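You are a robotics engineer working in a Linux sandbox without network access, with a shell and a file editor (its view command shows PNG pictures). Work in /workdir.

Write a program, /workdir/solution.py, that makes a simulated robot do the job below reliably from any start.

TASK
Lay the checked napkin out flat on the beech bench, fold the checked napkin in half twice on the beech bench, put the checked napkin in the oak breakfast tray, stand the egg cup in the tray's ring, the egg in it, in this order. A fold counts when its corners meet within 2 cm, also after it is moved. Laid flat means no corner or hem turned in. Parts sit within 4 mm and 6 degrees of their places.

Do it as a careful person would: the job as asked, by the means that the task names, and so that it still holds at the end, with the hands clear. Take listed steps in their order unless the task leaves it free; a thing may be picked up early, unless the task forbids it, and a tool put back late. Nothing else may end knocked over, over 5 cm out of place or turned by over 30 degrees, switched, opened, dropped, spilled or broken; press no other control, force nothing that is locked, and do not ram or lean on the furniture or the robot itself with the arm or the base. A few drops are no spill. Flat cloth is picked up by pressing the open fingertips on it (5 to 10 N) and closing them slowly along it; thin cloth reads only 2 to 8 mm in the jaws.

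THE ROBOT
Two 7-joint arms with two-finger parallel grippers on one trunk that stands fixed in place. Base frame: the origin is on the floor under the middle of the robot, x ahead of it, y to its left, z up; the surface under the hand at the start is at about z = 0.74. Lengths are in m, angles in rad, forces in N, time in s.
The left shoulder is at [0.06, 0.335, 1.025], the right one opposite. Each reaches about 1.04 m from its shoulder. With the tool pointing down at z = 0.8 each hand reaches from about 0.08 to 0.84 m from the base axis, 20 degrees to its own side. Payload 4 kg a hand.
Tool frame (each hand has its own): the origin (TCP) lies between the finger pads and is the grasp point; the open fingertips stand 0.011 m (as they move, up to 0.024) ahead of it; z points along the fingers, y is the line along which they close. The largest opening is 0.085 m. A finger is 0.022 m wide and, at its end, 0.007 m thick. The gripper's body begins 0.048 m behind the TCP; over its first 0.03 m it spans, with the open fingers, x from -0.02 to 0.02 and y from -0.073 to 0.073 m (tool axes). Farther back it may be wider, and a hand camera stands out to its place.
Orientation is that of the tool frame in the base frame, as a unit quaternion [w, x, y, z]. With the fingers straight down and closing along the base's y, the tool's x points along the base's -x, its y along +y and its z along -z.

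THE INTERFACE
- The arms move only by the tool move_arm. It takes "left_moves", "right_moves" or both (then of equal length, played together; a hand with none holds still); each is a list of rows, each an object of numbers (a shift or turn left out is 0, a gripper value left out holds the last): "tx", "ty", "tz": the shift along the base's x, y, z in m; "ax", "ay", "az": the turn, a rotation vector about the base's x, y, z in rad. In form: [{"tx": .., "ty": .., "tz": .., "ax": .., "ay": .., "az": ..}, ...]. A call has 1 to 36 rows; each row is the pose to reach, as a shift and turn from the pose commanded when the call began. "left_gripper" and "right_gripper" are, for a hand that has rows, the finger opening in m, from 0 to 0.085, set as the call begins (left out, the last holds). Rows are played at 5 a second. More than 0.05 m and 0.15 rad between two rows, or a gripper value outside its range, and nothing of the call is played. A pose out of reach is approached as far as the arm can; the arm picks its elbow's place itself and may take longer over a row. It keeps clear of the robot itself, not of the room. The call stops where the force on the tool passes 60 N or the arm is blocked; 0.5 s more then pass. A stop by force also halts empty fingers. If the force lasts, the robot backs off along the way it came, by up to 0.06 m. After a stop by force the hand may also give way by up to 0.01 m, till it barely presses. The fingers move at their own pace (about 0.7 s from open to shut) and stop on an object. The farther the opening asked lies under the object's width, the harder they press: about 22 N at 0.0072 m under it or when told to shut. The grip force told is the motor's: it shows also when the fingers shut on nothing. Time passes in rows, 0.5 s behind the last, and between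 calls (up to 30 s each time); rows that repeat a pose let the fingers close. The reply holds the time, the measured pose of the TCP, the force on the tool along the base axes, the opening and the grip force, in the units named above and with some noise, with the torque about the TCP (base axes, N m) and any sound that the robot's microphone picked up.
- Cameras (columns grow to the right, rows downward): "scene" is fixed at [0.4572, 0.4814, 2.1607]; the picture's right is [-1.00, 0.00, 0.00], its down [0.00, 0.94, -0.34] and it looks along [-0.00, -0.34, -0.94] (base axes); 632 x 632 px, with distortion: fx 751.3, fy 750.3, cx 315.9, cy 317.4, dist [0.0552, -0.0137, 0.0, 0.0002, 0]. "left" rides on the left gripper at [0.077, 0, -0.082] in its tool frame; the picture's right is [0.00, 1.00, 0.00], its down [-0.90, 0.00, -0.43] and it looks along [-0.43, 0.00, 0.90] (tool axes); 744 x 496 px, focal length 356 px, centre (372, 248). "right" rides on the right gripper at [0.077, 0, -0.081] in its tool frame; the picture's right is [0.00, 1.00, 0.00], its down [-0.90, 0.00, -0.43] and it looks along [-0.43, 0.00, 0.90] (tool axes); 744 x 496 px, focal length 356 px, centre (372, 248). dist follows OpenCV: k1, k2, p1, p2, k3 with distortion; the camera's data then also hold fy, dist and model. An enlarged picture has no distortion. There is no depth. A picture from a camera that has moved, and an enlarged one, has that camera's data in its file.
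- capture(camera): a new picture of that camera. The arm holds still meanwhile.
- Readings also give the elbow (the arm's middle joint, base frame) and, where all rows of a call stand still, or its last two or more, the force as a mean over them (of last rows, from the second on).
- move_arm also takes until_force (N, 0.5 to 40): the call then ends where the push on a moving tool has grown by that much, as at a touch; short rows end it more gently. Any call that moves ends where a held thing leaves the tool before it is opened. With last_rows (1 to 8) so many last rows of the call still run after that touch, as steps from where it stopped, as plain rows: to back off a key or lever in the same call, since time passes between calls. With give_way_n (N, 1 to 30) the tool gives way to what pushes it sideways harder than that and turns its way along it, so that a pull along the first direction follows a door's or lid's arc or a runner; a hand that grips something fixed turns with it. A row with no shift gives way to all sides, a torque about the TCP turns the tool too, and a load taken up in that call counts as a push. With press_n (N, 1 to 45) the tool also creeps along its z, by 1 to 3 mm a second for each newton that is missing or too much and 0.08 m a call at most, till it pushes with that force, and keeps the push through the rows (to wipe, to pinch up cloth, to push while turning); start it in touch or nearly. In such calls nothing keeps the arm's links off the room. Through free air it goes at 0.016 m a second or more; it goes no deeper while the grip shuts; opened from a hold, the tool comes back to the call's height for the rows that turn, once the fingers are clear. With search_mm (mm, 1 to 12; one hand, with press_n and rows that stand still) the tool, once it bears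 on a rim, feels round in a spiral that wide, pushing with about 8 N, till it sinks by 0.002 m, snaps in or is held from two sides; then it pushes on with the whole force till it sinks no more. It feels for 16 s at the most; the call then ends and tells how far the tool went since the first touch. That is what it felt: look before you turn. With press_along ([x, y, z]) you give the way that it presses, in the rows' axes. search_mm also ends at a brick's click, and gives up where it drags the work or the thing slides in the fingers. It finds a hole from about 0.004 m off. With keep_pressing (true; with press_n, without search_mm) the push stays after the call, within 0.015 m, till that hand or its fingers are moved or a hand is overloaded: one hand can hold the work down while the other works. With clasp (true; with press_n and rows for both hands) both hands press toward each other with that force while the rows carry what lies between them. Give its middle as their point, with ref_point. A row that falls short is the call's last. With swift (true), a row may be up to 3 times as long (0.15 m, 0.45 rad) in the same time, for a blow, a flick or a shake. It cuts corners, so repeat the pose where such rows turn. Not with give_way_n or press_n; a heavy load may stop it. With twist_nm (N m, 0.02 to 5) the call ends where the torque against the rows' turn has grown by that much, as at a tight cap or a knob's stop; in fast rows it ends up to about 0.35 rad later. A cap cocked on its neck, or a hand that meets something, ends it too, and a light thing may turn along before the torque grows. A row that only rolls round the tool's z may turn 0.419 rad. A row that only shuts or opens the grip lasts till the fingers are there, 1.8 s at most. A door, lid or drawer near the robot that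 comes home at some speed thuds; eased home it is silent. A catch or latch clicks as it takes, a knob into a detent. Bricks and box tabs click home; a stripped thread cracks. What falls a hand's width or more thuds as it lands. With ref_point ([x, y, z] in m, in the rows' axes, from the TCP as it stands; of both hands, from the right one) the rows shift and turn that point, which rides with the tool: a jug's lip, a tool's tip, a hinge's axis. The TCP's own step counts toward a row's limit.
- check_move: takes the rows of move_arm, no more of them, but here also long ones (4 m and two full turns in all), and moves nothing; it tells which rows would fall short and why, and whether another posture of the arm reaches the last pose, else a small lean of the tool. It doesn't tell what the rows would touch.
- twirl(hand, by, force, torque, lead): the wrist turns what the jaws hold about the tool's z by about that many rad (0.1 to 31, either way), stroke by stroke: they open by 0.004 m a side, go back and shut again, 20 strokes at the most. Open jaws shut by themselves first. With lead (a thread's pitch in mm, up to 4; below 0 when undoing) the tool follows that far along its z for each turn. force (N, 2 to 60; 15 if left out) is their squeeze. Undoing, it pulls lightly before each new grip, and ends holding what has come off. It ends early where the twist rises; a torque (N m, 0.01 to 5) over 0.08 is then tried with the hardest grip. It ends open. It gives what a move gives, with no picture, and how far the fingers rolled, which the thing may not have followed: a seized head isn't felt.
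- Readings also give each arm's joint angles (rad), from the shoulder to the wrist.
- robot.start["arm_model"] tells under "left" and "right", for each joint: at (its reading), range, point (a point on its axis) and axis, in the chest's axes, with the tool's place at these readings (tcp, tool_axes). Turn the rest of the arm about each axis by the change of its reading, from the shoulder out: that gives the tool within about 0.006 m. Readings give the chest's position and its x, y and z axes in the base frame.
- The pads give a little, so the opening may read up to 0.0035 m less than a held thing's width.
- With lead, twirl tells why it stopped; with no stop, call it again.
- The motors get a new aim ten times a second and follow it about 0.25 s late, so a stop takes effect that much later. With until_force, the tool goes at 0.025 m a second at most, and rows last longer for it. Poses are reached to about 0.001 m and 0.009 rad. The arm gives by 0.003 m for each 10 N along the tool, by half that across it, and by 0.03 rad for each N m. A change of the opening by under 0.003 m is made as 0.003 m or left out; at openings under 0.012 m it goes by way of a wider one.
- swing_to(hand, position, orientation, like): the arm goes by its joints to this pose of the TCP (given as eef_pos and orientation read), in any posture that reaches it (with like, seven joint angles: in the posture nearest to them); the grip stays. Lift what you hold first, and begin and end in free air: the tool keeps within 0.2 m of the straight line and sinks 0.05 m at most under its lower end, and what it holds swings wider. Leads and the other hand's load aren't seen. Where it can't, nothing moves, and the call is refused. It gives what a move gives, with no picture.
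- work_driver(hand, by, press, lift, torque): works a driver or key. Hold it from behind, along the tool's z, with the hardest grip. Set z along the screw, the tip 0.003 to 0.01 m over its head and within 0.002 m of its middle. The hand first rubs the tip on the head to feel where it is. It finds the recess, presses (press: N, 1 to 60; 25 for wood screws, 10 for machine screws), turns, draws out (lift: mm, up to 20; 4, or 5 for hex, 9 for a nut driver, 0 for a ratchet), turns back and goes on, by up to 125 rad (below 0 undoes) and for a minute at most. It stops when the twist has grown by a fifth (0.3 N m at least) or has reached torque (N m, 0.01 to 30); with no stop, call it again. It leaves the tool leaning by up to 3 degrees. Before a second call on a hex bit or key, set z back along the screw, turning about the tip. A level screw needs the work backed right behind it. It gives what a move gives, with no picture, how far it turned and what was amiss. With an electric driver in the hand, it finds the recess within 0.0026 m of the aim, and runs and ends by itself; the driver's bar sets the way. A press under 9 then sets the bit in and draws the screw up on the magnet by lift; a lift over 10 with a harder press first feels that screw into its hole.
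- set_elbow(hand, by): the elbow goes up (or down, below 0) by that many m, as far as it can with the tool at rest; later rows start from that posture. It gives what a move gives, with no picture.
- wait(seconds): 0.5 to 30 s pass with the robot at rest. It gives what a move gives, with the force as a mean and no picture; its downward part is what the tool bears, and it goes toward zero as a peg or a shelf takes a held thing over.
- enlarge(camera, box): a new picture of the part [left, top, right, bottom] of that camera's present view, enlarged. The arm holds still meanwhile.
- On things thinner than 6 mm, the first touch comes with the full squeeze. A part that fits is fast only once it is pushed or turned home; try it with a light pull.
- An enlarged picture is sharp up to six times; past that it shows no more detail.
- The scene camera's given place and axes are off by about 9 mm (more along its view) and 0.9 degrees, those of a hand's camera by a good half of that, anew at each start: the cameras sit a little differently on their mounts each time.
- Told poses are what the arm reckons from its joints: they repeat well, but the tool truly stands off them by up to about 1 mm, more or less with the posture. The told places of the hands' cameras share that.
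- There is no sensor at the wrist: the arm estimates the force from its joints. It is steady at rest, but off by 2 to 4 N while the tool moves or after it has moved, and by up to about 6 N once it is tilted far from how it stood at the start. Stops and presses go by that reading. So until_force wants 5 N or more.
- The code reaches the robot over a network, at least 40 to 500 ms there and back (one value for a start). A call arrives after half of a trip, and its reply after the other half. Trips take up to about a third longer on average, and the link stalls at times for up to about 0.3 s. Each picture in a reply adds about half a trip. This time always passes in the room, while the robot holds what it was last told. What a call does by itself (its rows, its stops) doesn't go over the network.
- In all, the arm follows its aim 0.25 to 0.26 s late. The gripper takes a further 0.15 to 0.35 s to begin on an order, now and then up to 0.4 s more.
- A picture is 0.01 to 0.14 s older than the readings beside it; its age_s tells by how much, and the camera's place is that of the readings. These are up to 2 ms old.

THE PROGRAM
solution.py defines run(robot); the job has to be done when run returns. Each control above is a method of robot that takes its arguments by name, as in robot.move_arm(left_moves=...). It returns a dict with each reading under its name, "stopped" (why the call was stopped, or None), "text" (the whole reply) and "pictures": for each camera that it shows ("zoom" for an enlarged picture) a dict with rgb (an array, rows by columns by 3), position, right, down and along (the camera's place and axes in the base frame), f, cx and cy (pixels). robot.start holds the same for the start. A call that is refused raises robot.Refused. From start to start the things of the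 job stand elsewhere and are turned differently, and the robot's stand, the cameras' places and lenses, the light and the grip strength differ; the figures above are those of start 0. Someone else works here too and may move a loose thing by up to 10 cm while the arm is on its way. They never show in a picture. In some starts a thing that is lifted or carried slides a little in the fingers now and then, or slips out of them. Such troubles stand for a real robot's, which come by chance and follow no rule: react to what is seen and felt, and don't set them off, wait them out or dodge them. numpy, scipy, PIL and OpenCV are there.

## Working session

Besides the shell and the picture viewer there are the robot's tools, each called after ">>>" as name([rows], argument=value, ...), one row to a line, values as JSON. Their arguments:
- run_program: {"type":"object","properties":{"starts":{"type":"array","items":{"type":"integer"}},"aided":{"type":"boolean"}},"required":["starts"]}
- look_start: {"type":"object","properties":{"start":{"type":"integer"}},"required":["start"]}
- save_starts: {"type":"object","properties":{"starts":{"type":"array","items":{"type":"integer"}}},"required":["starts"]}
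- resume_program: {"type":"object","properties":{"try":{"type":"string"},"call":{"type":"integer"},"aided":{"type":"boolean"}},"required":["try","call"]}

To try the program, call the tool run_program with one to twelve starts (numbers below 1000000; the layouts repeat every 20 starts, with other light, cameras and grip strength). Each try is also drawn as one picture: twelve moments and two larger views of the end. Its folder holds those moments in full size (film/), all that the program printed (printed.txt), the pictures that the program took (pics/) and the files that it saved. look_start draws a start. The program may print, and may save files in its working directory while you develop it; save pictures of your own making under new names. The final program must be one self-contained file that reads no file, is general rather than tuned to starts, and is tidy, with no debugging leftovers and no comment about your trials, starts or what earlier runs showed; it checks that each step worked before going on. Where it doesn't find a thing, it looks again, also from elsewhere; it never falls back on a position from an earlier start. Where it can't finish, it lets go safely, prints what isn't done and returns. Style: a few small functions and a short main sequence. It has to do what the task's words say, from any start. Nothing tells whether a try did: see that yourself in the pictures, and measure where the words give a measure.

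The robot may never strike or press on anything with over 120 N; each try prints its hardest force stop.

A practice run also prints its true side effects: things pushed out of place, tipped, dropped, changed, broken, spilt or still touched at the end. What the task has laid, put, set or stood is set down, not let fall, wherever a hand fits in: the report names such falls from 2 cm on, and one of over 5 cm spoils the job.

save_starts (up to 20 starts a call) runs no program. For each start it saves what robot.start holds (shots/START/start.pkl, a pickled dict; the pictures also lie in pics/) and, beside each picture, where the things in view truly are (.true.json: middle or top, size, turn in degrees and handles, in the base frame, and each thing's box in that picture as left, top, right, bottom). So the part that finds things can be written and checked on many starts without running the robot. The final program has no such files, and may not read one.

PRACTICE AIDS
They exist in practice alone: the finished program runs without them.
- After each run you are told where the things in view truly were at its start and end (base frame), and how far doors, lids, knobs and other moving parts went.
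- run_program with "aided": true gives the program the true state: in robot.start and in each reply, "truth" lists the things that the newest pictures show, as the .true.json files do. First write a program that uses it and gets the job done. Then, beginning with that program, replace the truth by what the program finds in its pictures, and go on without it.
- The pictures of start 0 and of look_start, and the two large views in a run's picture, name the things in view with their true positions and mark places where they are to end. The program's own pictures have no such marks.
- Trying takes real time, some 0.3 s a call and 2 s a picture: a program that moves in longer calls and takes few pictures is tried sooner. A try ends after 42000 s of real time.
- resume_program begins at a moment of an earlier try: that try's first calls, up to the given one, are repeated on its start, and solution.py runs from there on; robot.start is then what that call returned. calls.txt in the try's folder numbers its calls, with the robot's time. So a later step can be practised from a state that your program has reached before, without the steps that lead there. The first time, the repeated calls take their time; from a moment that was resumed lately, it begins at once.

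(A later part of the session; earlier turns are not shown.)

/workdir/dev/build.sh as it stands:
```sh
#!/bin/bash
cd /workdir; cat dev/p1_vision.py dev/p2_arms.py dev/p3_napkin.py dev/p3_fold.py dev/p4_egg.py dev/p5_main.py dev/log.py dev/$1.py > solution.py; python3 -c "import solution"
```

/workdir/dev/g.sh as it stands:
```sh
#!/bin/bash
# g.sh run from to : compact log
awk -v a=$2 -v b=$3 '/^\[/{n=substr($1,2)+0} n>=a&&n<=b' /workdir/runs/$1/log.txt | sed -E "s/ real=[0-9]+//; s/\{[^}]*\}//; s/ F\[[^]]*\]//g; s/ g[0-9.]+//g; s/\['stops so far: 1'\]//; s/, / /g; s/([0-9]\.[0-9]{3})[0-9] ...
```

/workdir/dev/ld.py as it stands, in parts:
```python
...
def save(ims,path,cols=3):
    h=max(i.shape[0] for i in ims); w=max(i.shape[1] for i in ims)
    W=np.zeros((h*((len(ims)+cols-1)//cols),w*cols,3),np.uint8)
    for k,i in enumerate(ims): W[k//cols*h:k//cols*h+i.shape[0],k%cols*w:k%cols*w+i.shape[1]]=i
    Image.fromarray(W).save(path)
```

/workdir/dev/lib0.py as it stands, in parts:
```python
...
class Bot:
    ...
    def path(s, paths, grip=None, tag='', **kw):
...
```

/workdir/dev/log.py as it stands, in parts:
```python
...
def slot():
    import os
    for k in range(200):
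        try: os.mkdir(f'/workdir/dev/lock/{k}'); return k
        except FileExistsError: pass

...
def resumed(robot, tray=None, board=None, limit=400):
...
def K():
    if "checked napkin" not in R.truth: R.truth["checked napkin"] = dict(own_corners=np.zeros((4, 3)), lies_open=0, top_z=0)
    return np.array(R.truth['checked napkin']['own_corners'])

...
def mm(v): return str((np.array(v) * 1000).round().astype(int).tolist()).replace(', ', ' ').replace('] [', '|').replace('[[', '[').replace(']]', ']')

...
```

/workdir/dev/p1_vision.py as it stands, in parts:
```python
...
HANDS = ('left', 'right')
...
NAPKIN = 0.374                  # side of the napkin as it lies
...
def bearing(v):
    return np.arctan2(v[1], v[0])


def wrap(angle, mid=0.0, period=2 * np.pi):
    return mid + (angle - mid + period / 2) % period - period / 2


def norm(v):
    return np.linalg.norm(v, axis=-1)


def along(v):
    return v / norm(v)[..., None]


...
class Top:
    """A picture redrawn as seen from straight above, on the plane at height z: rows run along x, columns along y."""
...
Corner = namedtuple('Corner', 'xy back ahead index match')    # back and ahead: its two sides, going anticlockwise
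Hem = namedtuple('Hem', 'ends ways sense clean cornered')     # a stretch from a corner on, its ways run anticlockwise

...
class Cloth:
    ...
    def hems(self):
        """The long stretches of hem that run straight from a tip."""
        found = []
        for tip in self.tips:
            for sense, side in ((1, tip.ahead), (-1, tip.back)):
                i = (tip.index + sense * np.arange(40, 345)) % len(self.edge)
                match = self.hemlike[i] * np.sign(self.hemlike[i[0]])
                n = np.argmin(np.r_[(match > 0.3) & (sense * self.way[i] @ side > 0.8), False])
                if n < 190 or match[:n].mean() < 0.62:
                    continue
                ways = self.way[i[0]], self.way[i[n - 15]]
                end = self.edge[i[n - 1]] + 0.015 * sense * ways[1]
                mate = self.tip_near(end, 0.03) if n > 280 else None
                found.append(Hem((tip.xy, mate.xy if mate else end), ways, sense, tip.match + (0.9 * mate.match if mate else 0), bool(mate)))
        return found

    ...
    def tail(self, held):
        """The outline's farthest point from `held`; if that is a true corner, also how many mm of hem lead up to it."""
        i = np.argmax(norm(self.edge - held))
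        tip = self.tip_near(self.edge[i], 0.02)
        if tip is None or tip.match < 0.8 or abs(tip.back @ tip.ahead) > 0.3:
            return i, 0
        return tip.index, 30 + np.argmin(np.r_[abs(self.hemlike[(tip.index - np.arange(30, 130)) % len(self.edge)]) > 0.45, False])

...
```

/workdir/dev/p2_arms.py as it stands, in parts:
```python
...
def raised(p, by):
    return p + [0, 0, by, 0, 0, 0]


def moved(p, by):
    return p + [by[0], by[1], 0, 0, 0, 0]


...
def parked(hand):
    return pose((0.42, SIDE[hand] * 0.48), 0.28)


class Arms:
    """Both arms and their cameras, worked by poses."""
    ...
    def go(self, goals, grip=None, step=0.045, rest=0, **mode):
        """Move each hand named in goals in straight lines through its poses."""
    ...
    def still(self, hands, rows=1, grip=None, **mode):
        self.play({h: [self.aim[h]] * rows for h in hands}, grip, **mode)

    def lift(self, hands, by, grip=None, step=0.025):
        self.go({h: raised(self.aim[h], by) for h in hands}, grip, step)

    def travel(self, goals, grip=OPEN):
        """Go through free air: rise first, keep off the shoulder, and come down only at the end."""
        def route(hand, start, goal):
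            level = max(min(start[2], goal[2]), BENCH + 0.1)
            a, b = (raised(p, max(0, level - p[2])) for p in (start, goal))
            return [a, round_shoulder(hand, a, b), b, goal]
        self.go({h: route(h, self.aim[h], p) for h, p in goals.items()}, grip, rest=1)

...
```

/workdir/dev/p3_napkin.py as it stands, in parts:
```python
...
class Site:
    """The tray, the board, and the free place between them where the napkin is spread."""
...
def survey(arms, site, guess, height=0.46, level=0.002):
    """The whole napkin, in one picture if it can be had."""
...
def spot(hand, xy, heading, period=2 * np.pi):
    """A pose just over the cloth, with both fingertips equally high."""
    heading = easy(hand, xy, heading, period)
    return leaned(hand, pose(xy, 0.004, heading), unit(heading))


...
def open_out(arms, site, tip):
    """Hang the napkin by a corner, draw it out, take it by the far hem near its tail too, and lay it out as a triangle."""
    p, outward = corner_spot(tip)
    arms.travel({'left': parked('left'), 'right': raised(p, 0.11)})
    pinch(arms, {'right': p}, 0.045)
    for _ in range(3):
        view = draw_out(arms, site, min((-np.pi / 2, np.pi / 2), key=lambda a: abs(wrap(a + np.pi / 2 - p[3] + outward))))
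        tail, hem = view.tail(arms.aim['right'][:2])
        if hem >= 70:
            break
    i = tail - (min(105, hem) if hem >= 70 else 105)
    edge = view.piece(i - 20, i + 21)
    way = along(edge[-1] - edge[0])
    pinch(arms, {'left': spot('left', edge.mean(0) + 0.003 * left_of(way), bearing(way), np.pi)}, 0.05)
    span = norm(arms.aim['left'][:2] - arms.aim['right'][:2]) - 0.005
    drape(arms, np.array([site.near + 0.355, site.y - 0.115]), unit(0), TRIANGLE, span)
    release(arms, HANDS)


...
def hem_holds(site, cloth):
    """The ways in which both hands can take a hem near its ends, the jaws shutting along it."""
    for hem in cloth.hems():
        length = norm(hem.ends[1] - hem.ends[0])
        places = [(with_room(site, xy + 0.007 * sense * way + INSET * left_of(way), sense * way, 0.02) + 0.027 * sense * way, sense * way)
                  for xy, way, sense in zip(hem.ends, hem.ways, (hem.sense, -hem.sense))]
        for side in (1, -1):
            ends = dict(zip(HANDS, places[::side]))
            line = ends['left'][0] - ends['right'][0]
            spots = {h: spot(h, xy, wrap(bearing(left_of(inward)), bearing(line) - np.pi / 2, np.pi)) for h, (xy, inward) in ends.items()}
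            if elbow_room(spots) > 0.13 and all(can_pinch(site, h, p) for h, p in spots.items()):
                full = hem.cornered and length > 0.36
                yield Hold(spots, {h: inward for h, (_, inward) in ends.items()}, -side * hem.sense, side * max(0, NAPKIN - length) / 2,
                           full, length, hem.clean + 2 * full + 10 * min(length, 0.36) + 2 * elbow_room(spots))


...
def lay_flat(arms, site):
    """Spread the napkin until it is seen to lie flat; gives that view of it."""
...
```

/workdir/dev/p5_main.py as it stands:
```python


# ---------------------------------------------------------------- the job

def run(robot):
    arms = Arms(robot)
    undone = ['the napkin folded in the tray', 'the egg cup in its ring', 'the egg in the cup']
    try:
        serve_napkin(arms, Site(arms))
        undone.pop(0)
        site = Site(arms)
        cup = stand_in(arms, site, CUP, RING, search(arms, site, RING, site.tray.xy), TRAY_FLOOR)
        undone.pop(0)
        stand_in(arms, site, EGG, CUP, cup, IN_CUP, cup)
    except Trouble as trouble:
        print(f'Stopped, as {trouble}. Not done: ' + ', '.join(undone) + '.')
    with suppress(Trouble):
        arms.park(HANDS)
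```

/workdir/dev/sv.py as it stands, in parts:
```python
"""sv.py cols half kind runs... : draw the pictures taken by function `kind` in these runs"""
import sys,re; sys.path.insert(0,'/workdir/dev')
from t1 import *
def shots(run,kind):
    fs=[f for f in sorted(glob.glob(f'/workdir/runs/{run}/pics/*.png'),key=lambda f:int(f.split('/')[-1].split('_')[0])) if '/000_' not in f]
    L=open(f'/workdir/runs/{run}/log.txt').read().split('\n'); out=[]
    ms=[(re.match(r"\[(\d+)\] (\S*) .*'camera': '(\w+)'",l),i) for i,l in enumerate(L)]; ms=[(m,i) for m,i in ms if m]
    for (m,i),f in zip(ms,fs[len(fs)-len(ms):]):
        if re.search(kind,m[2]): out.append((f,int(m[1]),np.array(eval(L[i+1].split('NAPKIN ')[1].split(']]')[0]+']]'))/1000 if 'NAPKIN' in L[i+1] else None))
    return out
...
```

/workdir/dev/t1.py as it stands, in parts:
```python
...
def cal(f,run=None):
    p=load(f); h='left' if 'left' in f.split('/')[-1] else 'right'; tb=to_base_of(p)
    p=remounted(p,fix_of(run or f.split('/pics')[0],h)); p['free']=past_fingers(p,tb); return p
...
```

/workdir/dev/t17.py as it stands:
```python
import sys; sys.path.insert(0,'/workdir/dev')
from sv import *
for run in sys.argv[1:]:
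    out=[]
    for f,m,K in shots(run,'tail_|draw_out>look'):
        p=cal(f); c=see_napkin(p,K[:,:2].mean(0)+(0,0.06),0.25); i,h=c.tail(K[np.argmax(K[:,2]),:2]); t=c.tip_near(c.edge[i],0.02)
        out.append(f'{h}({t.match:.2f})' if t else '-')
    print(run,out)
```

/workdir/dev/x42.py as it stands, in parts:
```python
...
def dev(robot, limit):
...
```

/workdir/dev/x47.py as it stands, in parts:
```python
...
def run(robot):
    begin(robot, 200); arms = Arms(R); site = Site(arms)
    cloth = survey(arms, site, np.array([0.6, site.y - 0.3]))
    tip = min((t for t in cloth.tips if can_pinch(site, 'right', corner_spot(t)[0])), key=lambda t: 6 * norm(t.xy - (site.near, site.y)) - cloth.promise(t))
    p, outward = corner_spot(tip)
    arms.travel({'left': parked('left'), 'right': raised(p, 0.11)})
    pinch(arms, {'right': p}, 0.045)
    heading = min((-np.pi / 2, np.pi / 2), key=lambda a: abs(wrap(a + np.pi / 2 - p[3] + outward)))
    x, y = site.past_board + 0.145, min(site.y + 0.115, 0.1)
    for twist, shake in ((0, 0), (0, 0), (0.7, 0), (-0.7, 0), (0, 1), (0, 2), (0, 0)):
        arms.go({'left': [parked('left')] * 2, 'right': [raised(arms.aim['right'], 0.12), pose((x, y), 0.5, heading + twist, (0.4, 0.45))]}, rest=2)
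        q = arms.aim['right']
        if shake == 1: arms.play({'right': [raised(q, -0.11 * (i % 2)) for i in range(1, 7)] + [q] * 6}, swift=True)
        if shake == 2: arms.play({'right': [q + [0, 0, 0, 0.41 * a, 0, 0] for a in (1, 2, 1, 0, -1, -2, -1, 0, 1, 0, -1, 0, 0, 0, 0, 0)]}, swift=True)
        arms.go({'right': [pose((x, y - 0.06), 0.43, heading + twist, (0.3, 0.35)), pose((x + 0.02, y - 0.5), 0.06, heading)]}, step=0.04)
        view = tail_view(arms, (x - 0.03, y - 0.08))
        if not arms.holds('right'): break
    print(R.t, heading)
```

View /tmp/a.png

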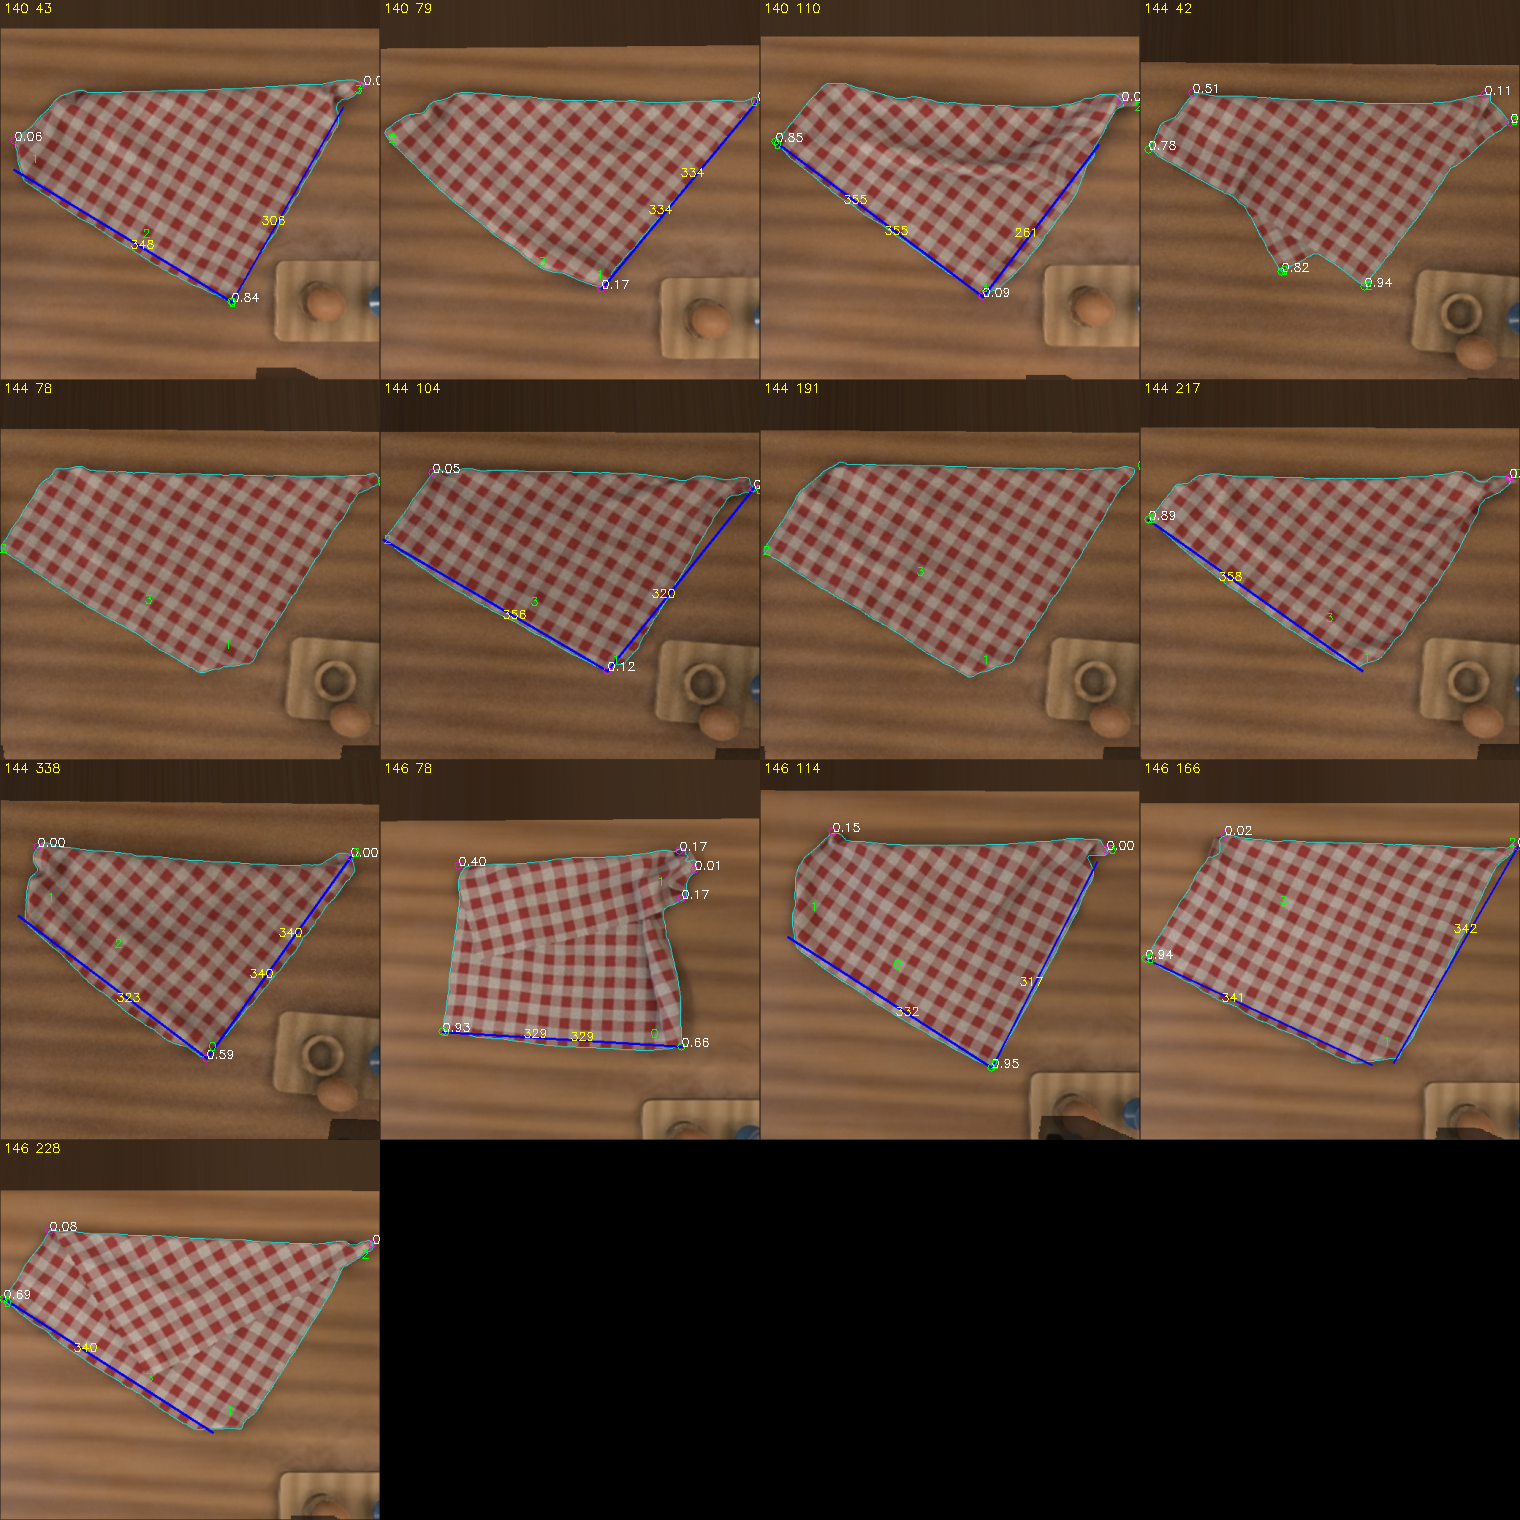

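```bash
cd /workdir; python3 dev/t17.py 219_start14{0,2,3,4,5,6,7} | cut -c1-330; python3 - <<'E'
def sub(f, a, b):
    s = open(f).read(); assert s.count(a) == 1, (f, a, s.count(a)); open(f, 'w').write(s.replace(a, b))
V, N = 'dev/p1_vision.py', 'dev/p3_napkin.py'
sub(V, "'ends ways sense clean cornered')     #", "'ends ways sense tip mate')           #")
sub(V, "ways, sense, tip.match + (0.9 * mate.match if mate else 0), bool(mate)))", "ways, sense, tip, mate))")
sub(N, "full = hem.cornered and length > 0.36", "full, clean = bool(hem.mate) and length > 0.36, hem.tip.match + (0.9 * hem.mate.match if hem.mate else 0)")
sub(N, "hem.clean + 2 * full", "clean + 2 * full")
E
cat > dev/x51.py <<'E'

def lacking_corner(cloth):
    for hem in sorted(cloth.hems(), key=lambda h: -h.tip.match):
        way = along(hem.ends[1] - hem.ends[0])
        corner = hem.ends[0] + NAPKIN * way
        edge = cloth.edge[np.argmin(norm(cloth.edge - corner))]
        if hem.tip.match > 0.6 and abs(way[1]) > 0.7 and 0.008 < norm(edge - corner) < 0.05:
            return corner, edge

def run(robot):
    v = slot()
    arms, site = resumed(robot)
    for k in range(2):
        cloth = survey(arms, site, site.middle); print(mm(K()), [(round(h.length * 1000), h.full) for h in hem_holds(site, cloth)])
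        if not lacking_corner(cloth): return
        corner, edge = lacking_corner(cloth); print(mm(corner), mm(edge))
        hand = 'left' if corner[1] > site.y else 'right'
        inward, lack = along(edge - corner), norm(edge - corner)
        at = lambda d: spot(hand, corner + d * inward, bearing(inward), np.pi)
        arms.travel({h: raised(at(lack), 0.11) if h == hand else parked(h) for h in HANDS})
        for start, end in ((lack + 0.007, 3.4 * lack + 0.007), (2.4 * lack + 0.008, 0.005)):
            arms.travel({hand: raised(at(start), 0.03)}, 0.0); arms.go({hand: at(start)}); arms.still([hand], 3, press_n=4)
            arms.go({hand: moved(arms.aim[hand], (end - start) * inward)}, step=0.012, press_n=4); arms.lift([hand], 0.03, 0.02)
            print(mm(K()))
    cloth = survey(arms, site, site.middle); print(mm(K()), [(round(h.length * 1000), h.full) for h in hem_holds(site, cloth)])
E
dev/build.sh x51; rm -rf dev/lock; mkdir dev/lock
```

```text
219_start140 ['0(0.10)', '0(0.07)', '0(0.13)', '0(0.72)', '0(0.16)', '0(0.55)', '0(0.20)', '0(0.80)', '0(0.63)', '130(0.85)', '0(0.00)', '0(0.00)', '0(0.00)']
219_start142 ['-', '0(0.75)', '0(0.49)', '0(0.13)', '0(0.04)', '0(0.09)', '0(0.09)', '0(0.42)', '107(0.89)', '0(0.02)', '0(0.12)', '0(0.16)', '0(0.55)', '0(0.62)', '0(0.02)', '0(0.00)', '-', '0(0.12)']
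219_start143 ['-', '130(0.94)']
219_start144 ['0(0.19)', '0(0.58)', '82(0.84)', '0(0.00)', '0(0.00)', '0(0.53)', '130(0.91)', '-', '-', '-', '0(0.34)', '0(0.00)', '0(0.00)', '122(0.91)', '0(0.00)', '0(0.02)', '0(0.08)', '92(0.82)']
219_start145 ['-', '-']
219_start146 ['0(0.42)', '0(0.66)', '0(0.67)', '0(0.71)', '0(0.65)', '0(0.73)', '0(0.47)', '0(0.46)', '0(0.50)', '0(0.00)', '0(0.57)', '0(0.47)', '118(0.84)', '0(0.09)', '0(0.00)', '0(0.00)', '0(0.30)', '0(0.20)', '0(0.17)']
219_start147 ['0(0.54)', '125(0.94)']
```

>>> resume_program(try="219_start140", call=43, aided=true)

```text
start 140: the program ran to its end; ended at 190 s after 35 calls; force stops 0; side effects: none; picture: runs/220_start140/film.png
truly, at the start (base frame, m): checked napkin middle [0.657, -0.38, 0.758], its own corners [[0.707, -0.352, 0.74], [0.75, -0.432, 0.742], [0.629, -0.442, 0.74], [0.566, -0.247, 0.741]], 27% lying open; beech bench top [0.685, 0.14, 0.74], turned -90.0 degrees; oak breakfast tray top [0.543, 0.32, 0.746], turned -90.0 degrees; egg cup middle [0.405, -0.385, 0.771], turned 0.0 degrees; boiled egg middle [0.405, -0.295, 0.777], turned 0.0 degrees; egg board middle [0.405, -0.34, 0.752], turned 0.0 degrees; oak breakfast tray middle [0.505, 0.32, 0.751], turned -90.0 degrees
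truly, at the end (base frame, m): checked napkin middle [0.601, -0.119, 0.745], its own corners [[0.403, -0.176, 0.75], [0.605, 0.042, 0.742], [0.497, -0.063, 0.741], [0.695, -0.354, 0.757]], 57% lying open; beech bench top [0.685, 0.14, 0.74], turned -90.0 degrees; oak breakfast tray top [0.543, 0.32, 0.746], turned -90.0 degrees; egg cup middle [0.405, -0.385, 0.771], turned 0.0 degrees; boiled egg middle [0.405, -0.295, 0.777], turned 0.0 degrees; oak breakfast tray middle [0.505, 0.32, 0.751], turned -90.0 degrees
site [(0.506, 0.317, 0.0), (0.405, -0.338, 0.0)]
[9] t=140 seen 0.61 [403 -181 751|600 88 742|497 -63 741|694 -354 758] [(346, False)]
[598 140] [601 113]
[403 -181 751|601 35 742|497 -64 741|694 -354 758]
[403 -177 750|603 96 741|497 -63 741|695 -354 757]
[22] t=164 seen 0.61 [403 -177 750|603 96 741|497 -63 741|695 -354 757] [(354, False)]
[600 143] [605 119]
[403 -176 750|605 42 742|497 -63 741|695 -354 757]
[403 -176 750|605 42 742|497 -63 741|695 -354 757]
[35] t=189 seen 0.58 [403 -176 750|605 42 742|497 -63 741|695 -354 757] [(310, False), (306, False)]
```

```bash
cd /workdir; python3 - <<'E'
import sys; sys.path.insert(0,'/workdir/dev')
from sv import *
ims=[]
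for f,n,K in shots('220_start140','survey'):
    p=cal(f); t=Top(p,(0.6,0.06),0.1,0.742,0.0005); ims.append(np.ascontiguousarray(t.rgb[::-1,::-1]))
    for j,k in enumerate(K): cv2.putText(ims[-1],str(j),tuple(int(400*(1-v/0.2))+d for v,d in zip((k[:2]-t.origin)[::-1],(-3,4))),0,0.4,(0,255,0),1)
save(ims,'/tmp/a.png',5)
E
dev/g.sh 220_start140 10 34 | sed -E 's/ \| r .*//' | cut -c1-110; grep -E "^\[(13|14|19|26|27|31|32)\]" runs/220_start140/log.txt | grep -o " l .* | r" 
```

```text
[10] travel>go t=144.3   l [0.6 0.112 0.877] o0.084 q7 0.7
      NAPKIN [[403 -181 751] [600 88 742] [497 -63 741] [694 -354 758]] 0.6 0.77
[11] travel>go t=146.9   l [0.602 0.105 0.798] o0.0 q7 0.648
      NAPKIN [[403 -181 751] [600 88 742] [497 -63 741] [694 -354 758]] 0.6 0.77
[12] go t=147.8   l [0.602 0.106 0.769] o0.0 q7 0.642
      NAPKIN [[403 -181 751] [598 92 742] [497 -63 741] [694 -354 758]] 0.6 0.77
[13] still t=149.1   l [0.602 0.106 0.765] o0.0 q7 0.639
      NAPKIN [[403 -181 751] [598 92 740] [497 -63 741] [694 -354 758]] 0.6 0.77
[14] go t=151.0   l [0.611 0.042 0.765] o0.0 q7 0.606
      NAPKIN [[403 -181 751] [607 29 740] [497 -64 741] [694 -354 758]] 0.55 0.771
[15] lift>go t=152.2   l [0.610 0.041 0.792] o0.019 q7 0.616
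      NAPKIN [[403 -181 751] [601 35 742] [497 -64 741] [694 -354 758]] 0.56 0.771
[16] travel>go t=154.3   l [0.606 0.067 0.797] o0.0 q7 0.632
      NAPKIN [[403 -181 751] [601 35 742] [497 -64 741] [694 -354 758]] 0.56 0.771
[17] go t=155.2   l [0.607 0.067 0.768] o0.0 q7 0.621
      NAPKIN [[403 -181 751] [601 35 742] [497 -64 741] [694 -354 758]] 0.56 0.771
[18] still t=156.5   l [0.607 0.067 0.765] o0.0 q7 0.62
      NAPKIN [[403 -181 751] [602 35 742] [497 -64 741] [694 -354 758]] 0.56 0.77
[19] go t=158.4   l [0.599 0.133 0.765] o0.0 q7 0.668
      NAPKIN [[403 -177 750] [600 100 742] [497 -63 741] [695 -354 757]] 0.6 0.771
[20] lift>go t=160.0   l [0.598 0.134 0.792] o0.019 q7 0.684
      NAPKIN [[403 -177 750] [603 96 741] [497 -63 741] [695 -354 757]] 0.6 0.771
[21] look_at>travel>go t=164.0   l [0.420 0.480 1.044] o0.085 q7 0.298
      NAPKIN [[403 -177 750] [603 96 741] [497 -63 741] [695 -354 757]] 0.6 0.771
[22] survey>look_at>look t=164.0   
      NAPKIN [[403 -177 750] [603 96 741] [497 -63 741] [695 -354 757]] 0.6 0.771
[23] travel>go t=168.2   l [0.604 0.118 0.877] o0.085 q7 0.679
      NAPKIN [[403 -177 750] [603 96 741] [497 -63 741] [695 -354 757]] 0.6 0.771
[24] travel>go t=171.1   l [0.605 0.112 0.797] o0.0 q7 0.621
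      NAPKIN [[403 -177 750] [603 96 741] [497 -63 741] [695 -354 757]] 0.6 0.771
[25] go t=172.0   l [0.606 0.112 0.768] o0.0 q7 0.62
      NAPKIN [[403 -177 750] [603 96 741] [497 -63 741] [695 -354 757]] 0.6 0.771
[26] still t=173.3   l [0.607 0.111 0.765] o0.0 q7 0.618
      NAPKIN [[403 -177 750] [604 96 740] [497 -63 741] [695 -354 757]] 0.6 0.771
[27] go t=175.0   l [0.617 0.054 0.765] o0.0 q7 0.595
      NAPKIN [[403 -176 750] [614 39 740] [497 -63 741] [695 -354 757]] 0.56 0.773
[28] lift>go t=176.1   l [0.617 0.054 0.792] o0.019 q7 0.606
      NAPKIN [[403 -176 750] [605 42 742] [497 -63 741] [695 -354 757]] 0.57 0.773
[29] travel>go t=178.1   l [0.611 0.078 0.797] o0.0 q7 0.604
      NAPKIN [[403 -176 750] [605 42 742] [497 -63 741] [695 -354 757]] 0.57 0.773
[30] go t=179.8   l [0.612 0.078 0.767] o0.0 q7 0.606
      NAPKIN [[403 -176 750] [605 42 742] [497 -63 741] [695 -354 757]] 0.57 0.773
[31] still t=181.1   l [0.612 0.078 0.764] o0.0 q7 0.604
      NAPKIN [[403 -176 750] [605 42 742] [497 -63 741] [695 -354 757]] 0.57 0.773
[32] go t=182.9   l [0.603 0.135 0.764] o0.0 q7 0.644
      NAPKIN [[403 -176 750] [605 42 742] [497 -63 741] [695 -354 757]] 0.57 0.773
[33] lift>go t=185.3   l [0.601 0.138 0.790] o0.019 q7 0.66
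      NAPKIN [[403 -176 750] [605 42 742] [497 -63 741] [695 -354 757]] 0.57 0.773
[34] look_at>travel>go t=189.4   l [0.419 0.479 1.043] o0.085 q7 0.297
      NAPKIN [[403 -176 750] [605 42 742] [497 -63 741] [695 -354 757]] 0.57 0.773
 l [0.6023, 0.1062, 0.7657] F[-0.6, 0.0, 4.6] o0.0 g23.5 q7 0.639 | r
 l [0.6113, 0.0426, 0.7657] F[-1.1, 0.6, 6.0] o0.0 g24.1 q7 0.606 | r
 l [0.5991, 0.1334, 0.7655] F[-0.9, -2.6, 4.1] o0.0 g24.7 q7 0.668 | r
 l [0.6071, 0.1116, 0.7658] F[-2.0, 1.1, 6.1] o0.0 g16.3 q7 0.618 | r
 l [0.6172, 0.0546, 0.7659] F[-1.5, 1.3, 4.6] o0.0 g16.1 q7 0.595 | r
 l [0.6127, 0.0783, 0.7642] F[-2.2, 0.6, 3.5] o0.0 g25.0 q7 0.604 | r
 l [0.6034, 0.1351, 0.7642] F[0.1, -3.8, 5.0] o0.0 g23.5 q7 0.644 | r
```

View /tmp/a.png

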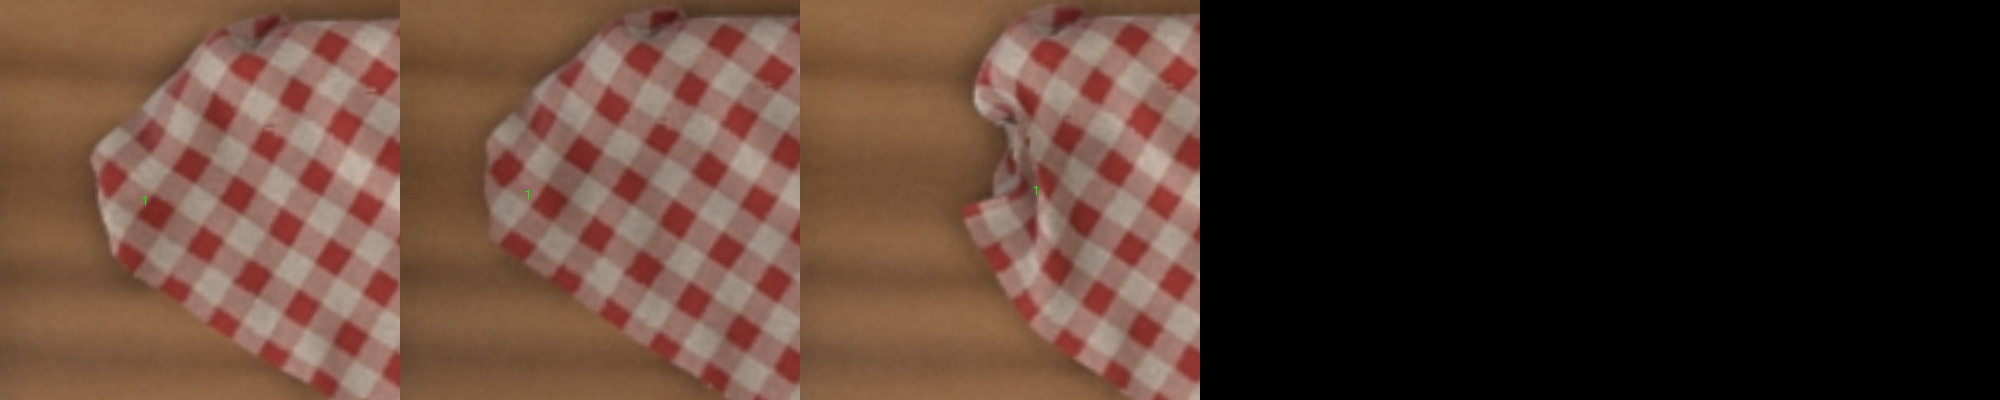

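```bash
cd /workdir; python3 - <<'E'
def sub(f, a, b):
    s = open(f).read(); assert s.count(a) == 1, (f, a, s.count(a)); open(f, 'w').write(s.replace(a, b))
N = 'dev/p3_napkin.py'
sub(N, """    for _ in range(3):
        view = draw_out(arms, site, min((-np.pi / 2, np.pi / 2), key=lambda a: abs(wrap(a + np.pi / 2 - p[3] + outward))))
""", """    heading = min((-np.pi / 2, np.pi / 2), key=lambda a: abs(wrap(a + np.pi / 2 - p[3] + outward)))
    for face in (1, -1, -1):
        view = draw_out(arms, site, face * heading)
""")
E
cat > dev/x52.py <<'E'

def run(robot):
    dev(robot, 230); g = globals(); f = g['draw_out']
    def draw_out(arms, *a):
        v = f(arms, *a); print('T', v.tail(arms.aim['right'][:2])[1], end=' '); return v
    g['draw_out'] = draw_out
    try: arms = Arms(R); lay_flat(arms, Site(arms)); print('FLAT')
    except SystemError as e: print('END', e)
E
sed -i "s/; traced('draw_out', lambda v: print('tail'.*//" dev/log.py; grep -n "traced('see_strip'" dev/log.py | cut -c1-250; dev/build.sh x52
```

```text
(no output)
```

>>> run_program(starts=[160,162,164,166,172,177,163,167], aided=true)

```text
start 160: the program crashed; ended at 0 s after 0 calls; force stops 0; side effects: none; picture: runs/221_start160/film.png
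truly, at the start (base frame, m): checked napkin middle [0.657, -0.38, 0.758], its own corners [[0.707, -0.352, 0.74], [0.75, -0.432, 0.742], [0.629, -0.442, 0.74], [0.566, -0.247, 0.741]], 27% lying open; beech bench top [0.685, 0.14, 0.74], turned -90.0 degrees; oak breakfast tray top [0.543, 0.32, 0.746], turned -90.0 degrees; egg cup middle [0.405, -0.385, 0.771], turned 0.0 degrees; boiled egg middle [0.405, -0.295, 0.777], turned 0.0 degrees; oak breakfast tray middle [0.505, 0.32, 0.751], turned -90.0 degrees; egg board middle [0.405, -0.34, 0.752], turned 0.0 degrees
truly, at the end (base frame, m): checked napkin middle [0.657, -0.38, 0.758], its own corners [[0.707, -0.352, 0.74], [0.75, -0.432, 0.742], [0.629, -0.442, 0.74], [0.566, -0.247, 0.741]], 27% lying open; beech bench top [0.685, 0.14, 0.74], turned -90.0 degrees; oak breakfast tray top [0.543, 0.32, 0.746], turned -90.0 degrees; egg cup middle [0.405, -0.385, 0.771], turned 0.0 degrees; boiled egg middle [0.405, -0.295, 0.777], turned 0.0 degrees; oak breakfast tray middle [0.505, 0.32, 0.751], turned -90.0 degrees; egg board middle [0.405, -0.34, 0.752], turned 0.0 degrees
Traceback (most recent call last):
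  File "solution.py", line 1392, in run
    dev(robot, 230); g = globals(); f = g['draw_out']
    ^^^
NameError: name 'dev' is not defined

start 162: the program crashed; ended at 0 s after 0 calls; force stops 0; side effects: none; picture: runs/221_start162/film.png
truly, at the start (base frame, m): checked napkin middle [0.558, -0.334, 0.759], its own corners [[0.585, -0.296, 0.741], [0.645, -0.387, 0.741], [0.528, -0.406, 0.741], [0.434, -0.224, 0.741]], 27% lying open; beech bench top [0.585, 0.19, 0.74], turned -90.0 degrees; oak breakfast tray top [0.443, 0.37, 0.746], turned -90.0 degrees; egg cup middle [0.307, -0.345, 0.771], turned 163.0 degrees; boiled egg middle [0.314, -0.263, 0.777], turned 2.0 degrees; oak breakfast tray middle [0.405, 0.37, 0.751], turned -90.0 degrees; egg board middle [0.315, -0.308, 0.752], turned 2.0 degrees
truly, at the end (base frame, m): checked napkin middle [0.558, -0.334, 0.759], its own corners [[0.585, -0.296, 0.741], [0.645, -0.387, 0.741], [0.528, -0.406, 0.741], [0.434, -0.224, 0.741]], 27% lying open; beech bench top [0.585, 0.19, 0.74], turned -90.0 degrees; oak breakfast tray top [0.443, 0.37, 0.746], turned -90.0 degrees; egg cup middle [0.307, -0.345, 0.771], turned 163.0 degrees; boiled egg middle [0.314, -0.263, 0.777], turned 2.0 degrees; oak breakfast tray middle [0.405, 0.37, 0.751], turned -90.0 degrees; egg board middle [0.315, -0.308, 0.752], turned 2.0 degrees
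Traceback (most recent call last):
  File "solution.py", line 1392, in run
    dev(robot, 230); g = globals(); f = g['draw_out']
    ^^^
NameError: name 'dev' is not defined

start 164: the program crashed; ended at 0 s after 0 calls; force stops 0; side effects: none; picture: runs/221_start164/film.png
truly, at the start (base frame, m): checked napkin middle [0.65, -0.148, 0.761], its own corners [[0.682, -0.119, 0.741], [0.749, -0.198, 0.747], [0.635, -0.221, 0.764], [0.526, -0.049, 0.743]], 21% lying open; beech bench top [0.685, 0.29, 0.74], turned -90.0 degrees; oak breakfast tray top [0.543, 0.47, 0.746], turned -90.0 degrees; egg cup middle [0.408, -0.234, 0.771], turned -5.0 degrees; boiled egg middle [0.366, -0.156, 0.777], turned -52.0 degrees; egg board middle [0.411, -0.189, 0.752], turned -5.0 degrees; oak breakfast tray middle [0.505, 0.47, 0.751], turned -90.0 degrees
truly, at the end (base frame, m): checked napkin middle [0.65, -0.148, 0.761], its own corners [[0.682, -0.119, 0.741], [0.749, -0.198, 0.747], [0.635, -0.221, 0.764], [0.526, -0.049, 0.743]], 21% lying open; beech bench top [0.685, 0.29, 0.74], turned -90.0 degrees; oak breakfast tray top [0.543, 0.47, 0.746], turned -90.0 degrees; egg cup middle [0.408, -0.234, 0.771], turned -5.0 degrees; boiled egg middle [0.366, -0.156, 0.777], turned -52.0 degrees; egg board middle [0.411, -0.189, 0.752], turned -5.0 degrees; oak breakfast tray middle [0.505, 0.47, 0.751], turned -90.0 degrees
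Traceback (most recent call last):
  File "solution.py", line 1392, in run
    dev(robot, 230); g = globals(); f = g['draw_out']
    ^^^
NameError: name 'dev' is not defined

start 166: the program crashed; ended at 0 s after 0 calls; force stops 0; side effects: none; picture: runs/221_start166/film.png
truly, at the start (base frame, m): checked napkin middle [0.569, -0.203, 0.758], its own corners [[0.611, -0.163, 0.741], [0.642, -0.275, 0.743], [0.555, -0.325, 0.741], [0.473, -0.061, 0.741]], 26% lying open; beech bench top [0.585, 0.24, 0.74], turned -90.0 degrees; oak breakfast tray top [0.443, 0.42, 0.746], turned -90.0 degrees; egg cup middle [0.315, -0.285, 0.771], turned 0.0 degrees; boiled egg middle [0.315, -0.195, 0.777], turned 0.0 degrees; oak breakfast tray middle [0.405, 0.42, 0.751], turned -90.0 degrees; egg board middle [0.315, -0.24, 0.752], turned 0.0 degrees
truly, at the end (base frame, m): checked napkin middle [0.569, -0.203, 0.758], its own corners [[0.611, -0.163, 0.741], [0.642, -0.275, 0.743], [0.555, -0.325, 0.741], [0.473, -0.061, 0.741]], 26% lying open; beech bench top [0.585, 0.24, 0.74], turned -90.0 degrees; oak breakfast tray top [0.443, 0.42, 0.746], turned -90.0 degrees; egg cup middle [0.315, -0.285, 0.771], turned 0.0 degrees; boiled egg middle [0.315, -0.195, 0.777], turned 0.0 degrees; oak breakfast tray middle [0.405, 0.42, 0.751], turned -90.0 degrees; egg board middle [0.315, -0.24, 0.752], turned 0.0 degrees
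Traceback (most recent call last):
  File "solution.py", line 1392, in run
    dev(robot, 230); g = globals(); f = g['draw_out']
    ^^^
NameError: name 'dev' is not defined

start 172: the program crashed; ended at 0 s after 0 calls; force stops 0; side effects: none; picture: runs/221_start172/film.png
truly, at the start (base frame, m): checked napkin middle [0.633, -0.38, 0.761], its own corners [[0.654, -0.326, 0.74], [0.74, -0.392, 0.741], [0.658, -0.467, 0.747], [0.494, -0.309, 0.741]], 23% lying open; beech bench top [0.635, 0.14, 0.74], turned -90.0 degrees; oak breakfast tray top [0.493, 0.32, 0.746], turned -90.0 degrees; egg cup middle [0.331, -0.392, 0.771], turned 78.0 degrees; boiled egg middle [0.352, -0.294, 0.777], turned 6.0 degrees; egg board middle [0.357, -0.338, 0.752], turned 6.0 degrees; oak breakfast tray middle [0.455, 0.32, 0.751], turned -90.0 degrees
truly, at the end (base frame, m): checked napkin middle [0.633, -0.38, 0.761], its own corners [[0.654, -0.326, 0.74], [0.74, -0.392, 0.741], [0.658, -0.467, 0.747], [0.494, -0.309, 0.741]], 23% lying open; beech bench top [0.635, 0.14, 0.74], turned -90.0 degrees; oak breakfast tray top [0.493, 0.32, 0.746], turned -90.0 degrees; egg cup middle [0.331, -0.392, 0.771], turned 78.0 degrees; boiled egg middle [0.352, -0.294, 0.777], turned 6.0 degrees; egg board middle [0.357, -0.338, 0.752], turned 6.0 degrees; oak breakfast tray middle [0.455, 0.32, 0.751], turned -90.0 degrees
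Traceback (most recent call last):
  File "solution.py", line 1392, in run
    dev(robot, 230); g = globals(); f = g['draw_out']
    ^^^
NameError: name 'dev' is not defined

start 177: the program crashed; ended at 0 s after 0 calls; force stops 0; side effects: none; picture: runs/221_start177/film.png
truly, at the start (base frame, m): checked napkin middle [0.702, -0.287, 0.762], its own corners [[0.747, -0.261, 0.741], [0.788, -0.345, 0.765], [0.657, -0.343, 0.747], [0.614, -0.151, 0.741]], 21% lying open; beech bench top [0.685, 0.19, 0.74], turned -90.0 degrees; oak breakfast tray top [0.543, 0.37, 0.746], turned -90.0 degrees; egg cup middle [0.381, -0.349, 0.771], turned -11.0 degrees; boiled egg middle [0.398, -0.261, 0.777], turned -11.0 degrees; oak breakfast tray middle [0.505, 0.37, 0.751], turned -90.0 degrees; egg board middle [0.389, -0.305, 0.752], turned -11.0 degrees
truly, at the end (base frame, m): checked napkin middle [0.702, -0.287, 0.762], its own corners [[0.747, -0.261, 0.741], [0.788, -0.345, 0.765], [0.657, -0.343, 0.747], [0.614, -0.151, 0.741]], 21% lying open; beech bench top [0.685, 0.19, 0.74], turned -90.0 degrees; oak breakfast tray top [0.543, 0.37, 0.746], turned -90.0 degrees; egg cup middle [0.381, -0.349, 0.771], turned -11.0 degrees; boiled egg middle [0.398, -0.261, 0.777], turned -11.0 degrees; oak breakfast tray middle [0.505, 0.37, 0.751], turned -90.0 degrees; egg board middle [0.389, -0.305, 0.752], turned -11.0 degrees
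Traceback (most recent call last):
  File "solution.py", line 1392, in run
    dev(robot, 230); g = globals(); f = g['draw_out']
    ^^^
NameError: name 'dev' is not defined

start 163: the program crashed; ended at 0 s after 0 calls; force stops 0; side effects: none; picture: runs/221_start163/film.png
truly, at the start (base frame, m): checked napkin middle [0.678, -0.306, 0.758], its own corners [[0.712, -0.262, 0.74], [0.785, -0.334, 0.745], [0.676, -0.399, 0.741], [0.541, -0.22, 0.741]], 28% lying open; beech bench top [0.685, 0.19, 0.74], turned -90.0 degrees; oak breakfast tray top [0.543, 0.37, 0.746], turned -90.0 degrees; egg cup middle [0.37, -0.343, 0.771], turned -147.0 degrees; boiled egg middle [0.401, -0.243, 0.777], turned 5.0 degrees; egg board middle [0.405, -0.288, 0.752], turned 5.0 degrees; oak breakfast tray middle [0.505, 0.37, 0.751], turned -90.0 degrees
truly, at the end (base frame, m): checked napkin middle [0.678, -0.306, 0.758], its own corners [[0.712, -0.262, 0.74], [0.785, -0.334, 0.745], [0.676, -0.399, 0.741], [0.541, -0.22, 0.741]], 28% lying open; beech bench top [0.685, 0.19, 0.74], turned -90.0 degrees; oak breakfast tray top [0.543, 0.37, 0.746], turned -90.0 degrees; egg cup middle [0.37, -0.343, 0.771], turned -147.0 degrees; boiled egg middle [0.401, -0.243, 0.777], turned 5.0 degrees; egg board middle [0.405, -0.288, 0.752], turned 5.0 degrees; oak breakfast tray middle [0.505, 0.37, 0.751], turned -90.0 degrees
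Traceback (most recent call last):
  File "solution.py", line 1392, in run
    dev(robot, 230); g = globals(); f = g['draw_out']
    ^^^
NameError: name 'dev' is not defined

start 167: the program crashed; ended at 0 s after 0 calls; force stops 0; side effects: none; picture: runs/221_start167/film.png
truly, at the start (base frame, m): checked napkin middle [0.586, -0.203, 0.758], its own corners [[0.624, -0.159, 0.741], [0.69, -0.227, 0.741], [0.589, -0.291, 0.74], [0.45, -0.105, 0.741]], 28% lying open; beech bench top [0.585, 0.24, 0.74], turned -90.0 degrees; oak breakfast tray top [0.443, 0.42, 0.746], turned -90.0 degrees; egg cup middle [0.288, -0.276, 0.771], turned 8.0 degrees; boiled egg middle [0.275, -0.187, 0.777], turned 8.0 degrees; egg board middle [0.281, -0.232, 0.752], turned 8.0 degrees; oak breakfast tray middle [0.405, 0.42, 0.751], turned -90.0 degrees
truly, at the end (base frame, m): checked napkin middle [0.586, -0.203, 0.758], its own corners [[0.624, -0.159, 0.741], [0.69, -0.227, 0.741], [0.589, -0.291, 0.74], [0.45, -0.105, 0.741]], 28% lying open; beech bench top [0.585, 0.24, 0.74], turned -90.0 degrees; oak breakfast tray top [0.443, 0.42, 0.746], turned -90.0 degrees; egg cup middle [0.288, -0.276, 0.771], turned 8.0 degrees; boiled egg middle [0.275, -0.187, 0.777], turned 8.0 degrees; egg board middle [0.281, -0.232, 0.752], turned 8.0 degrees; oak breakfast tray middle [0.405, 0.42, 0.751], turned -90.0 degrees
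Traceback (most recent call last):
  File "solution.py", line 1392, in run
    dev(robot, 230); g = globals(); f = g['draw_out']
    ^^^
NameError: name 'dev' is not defined
```

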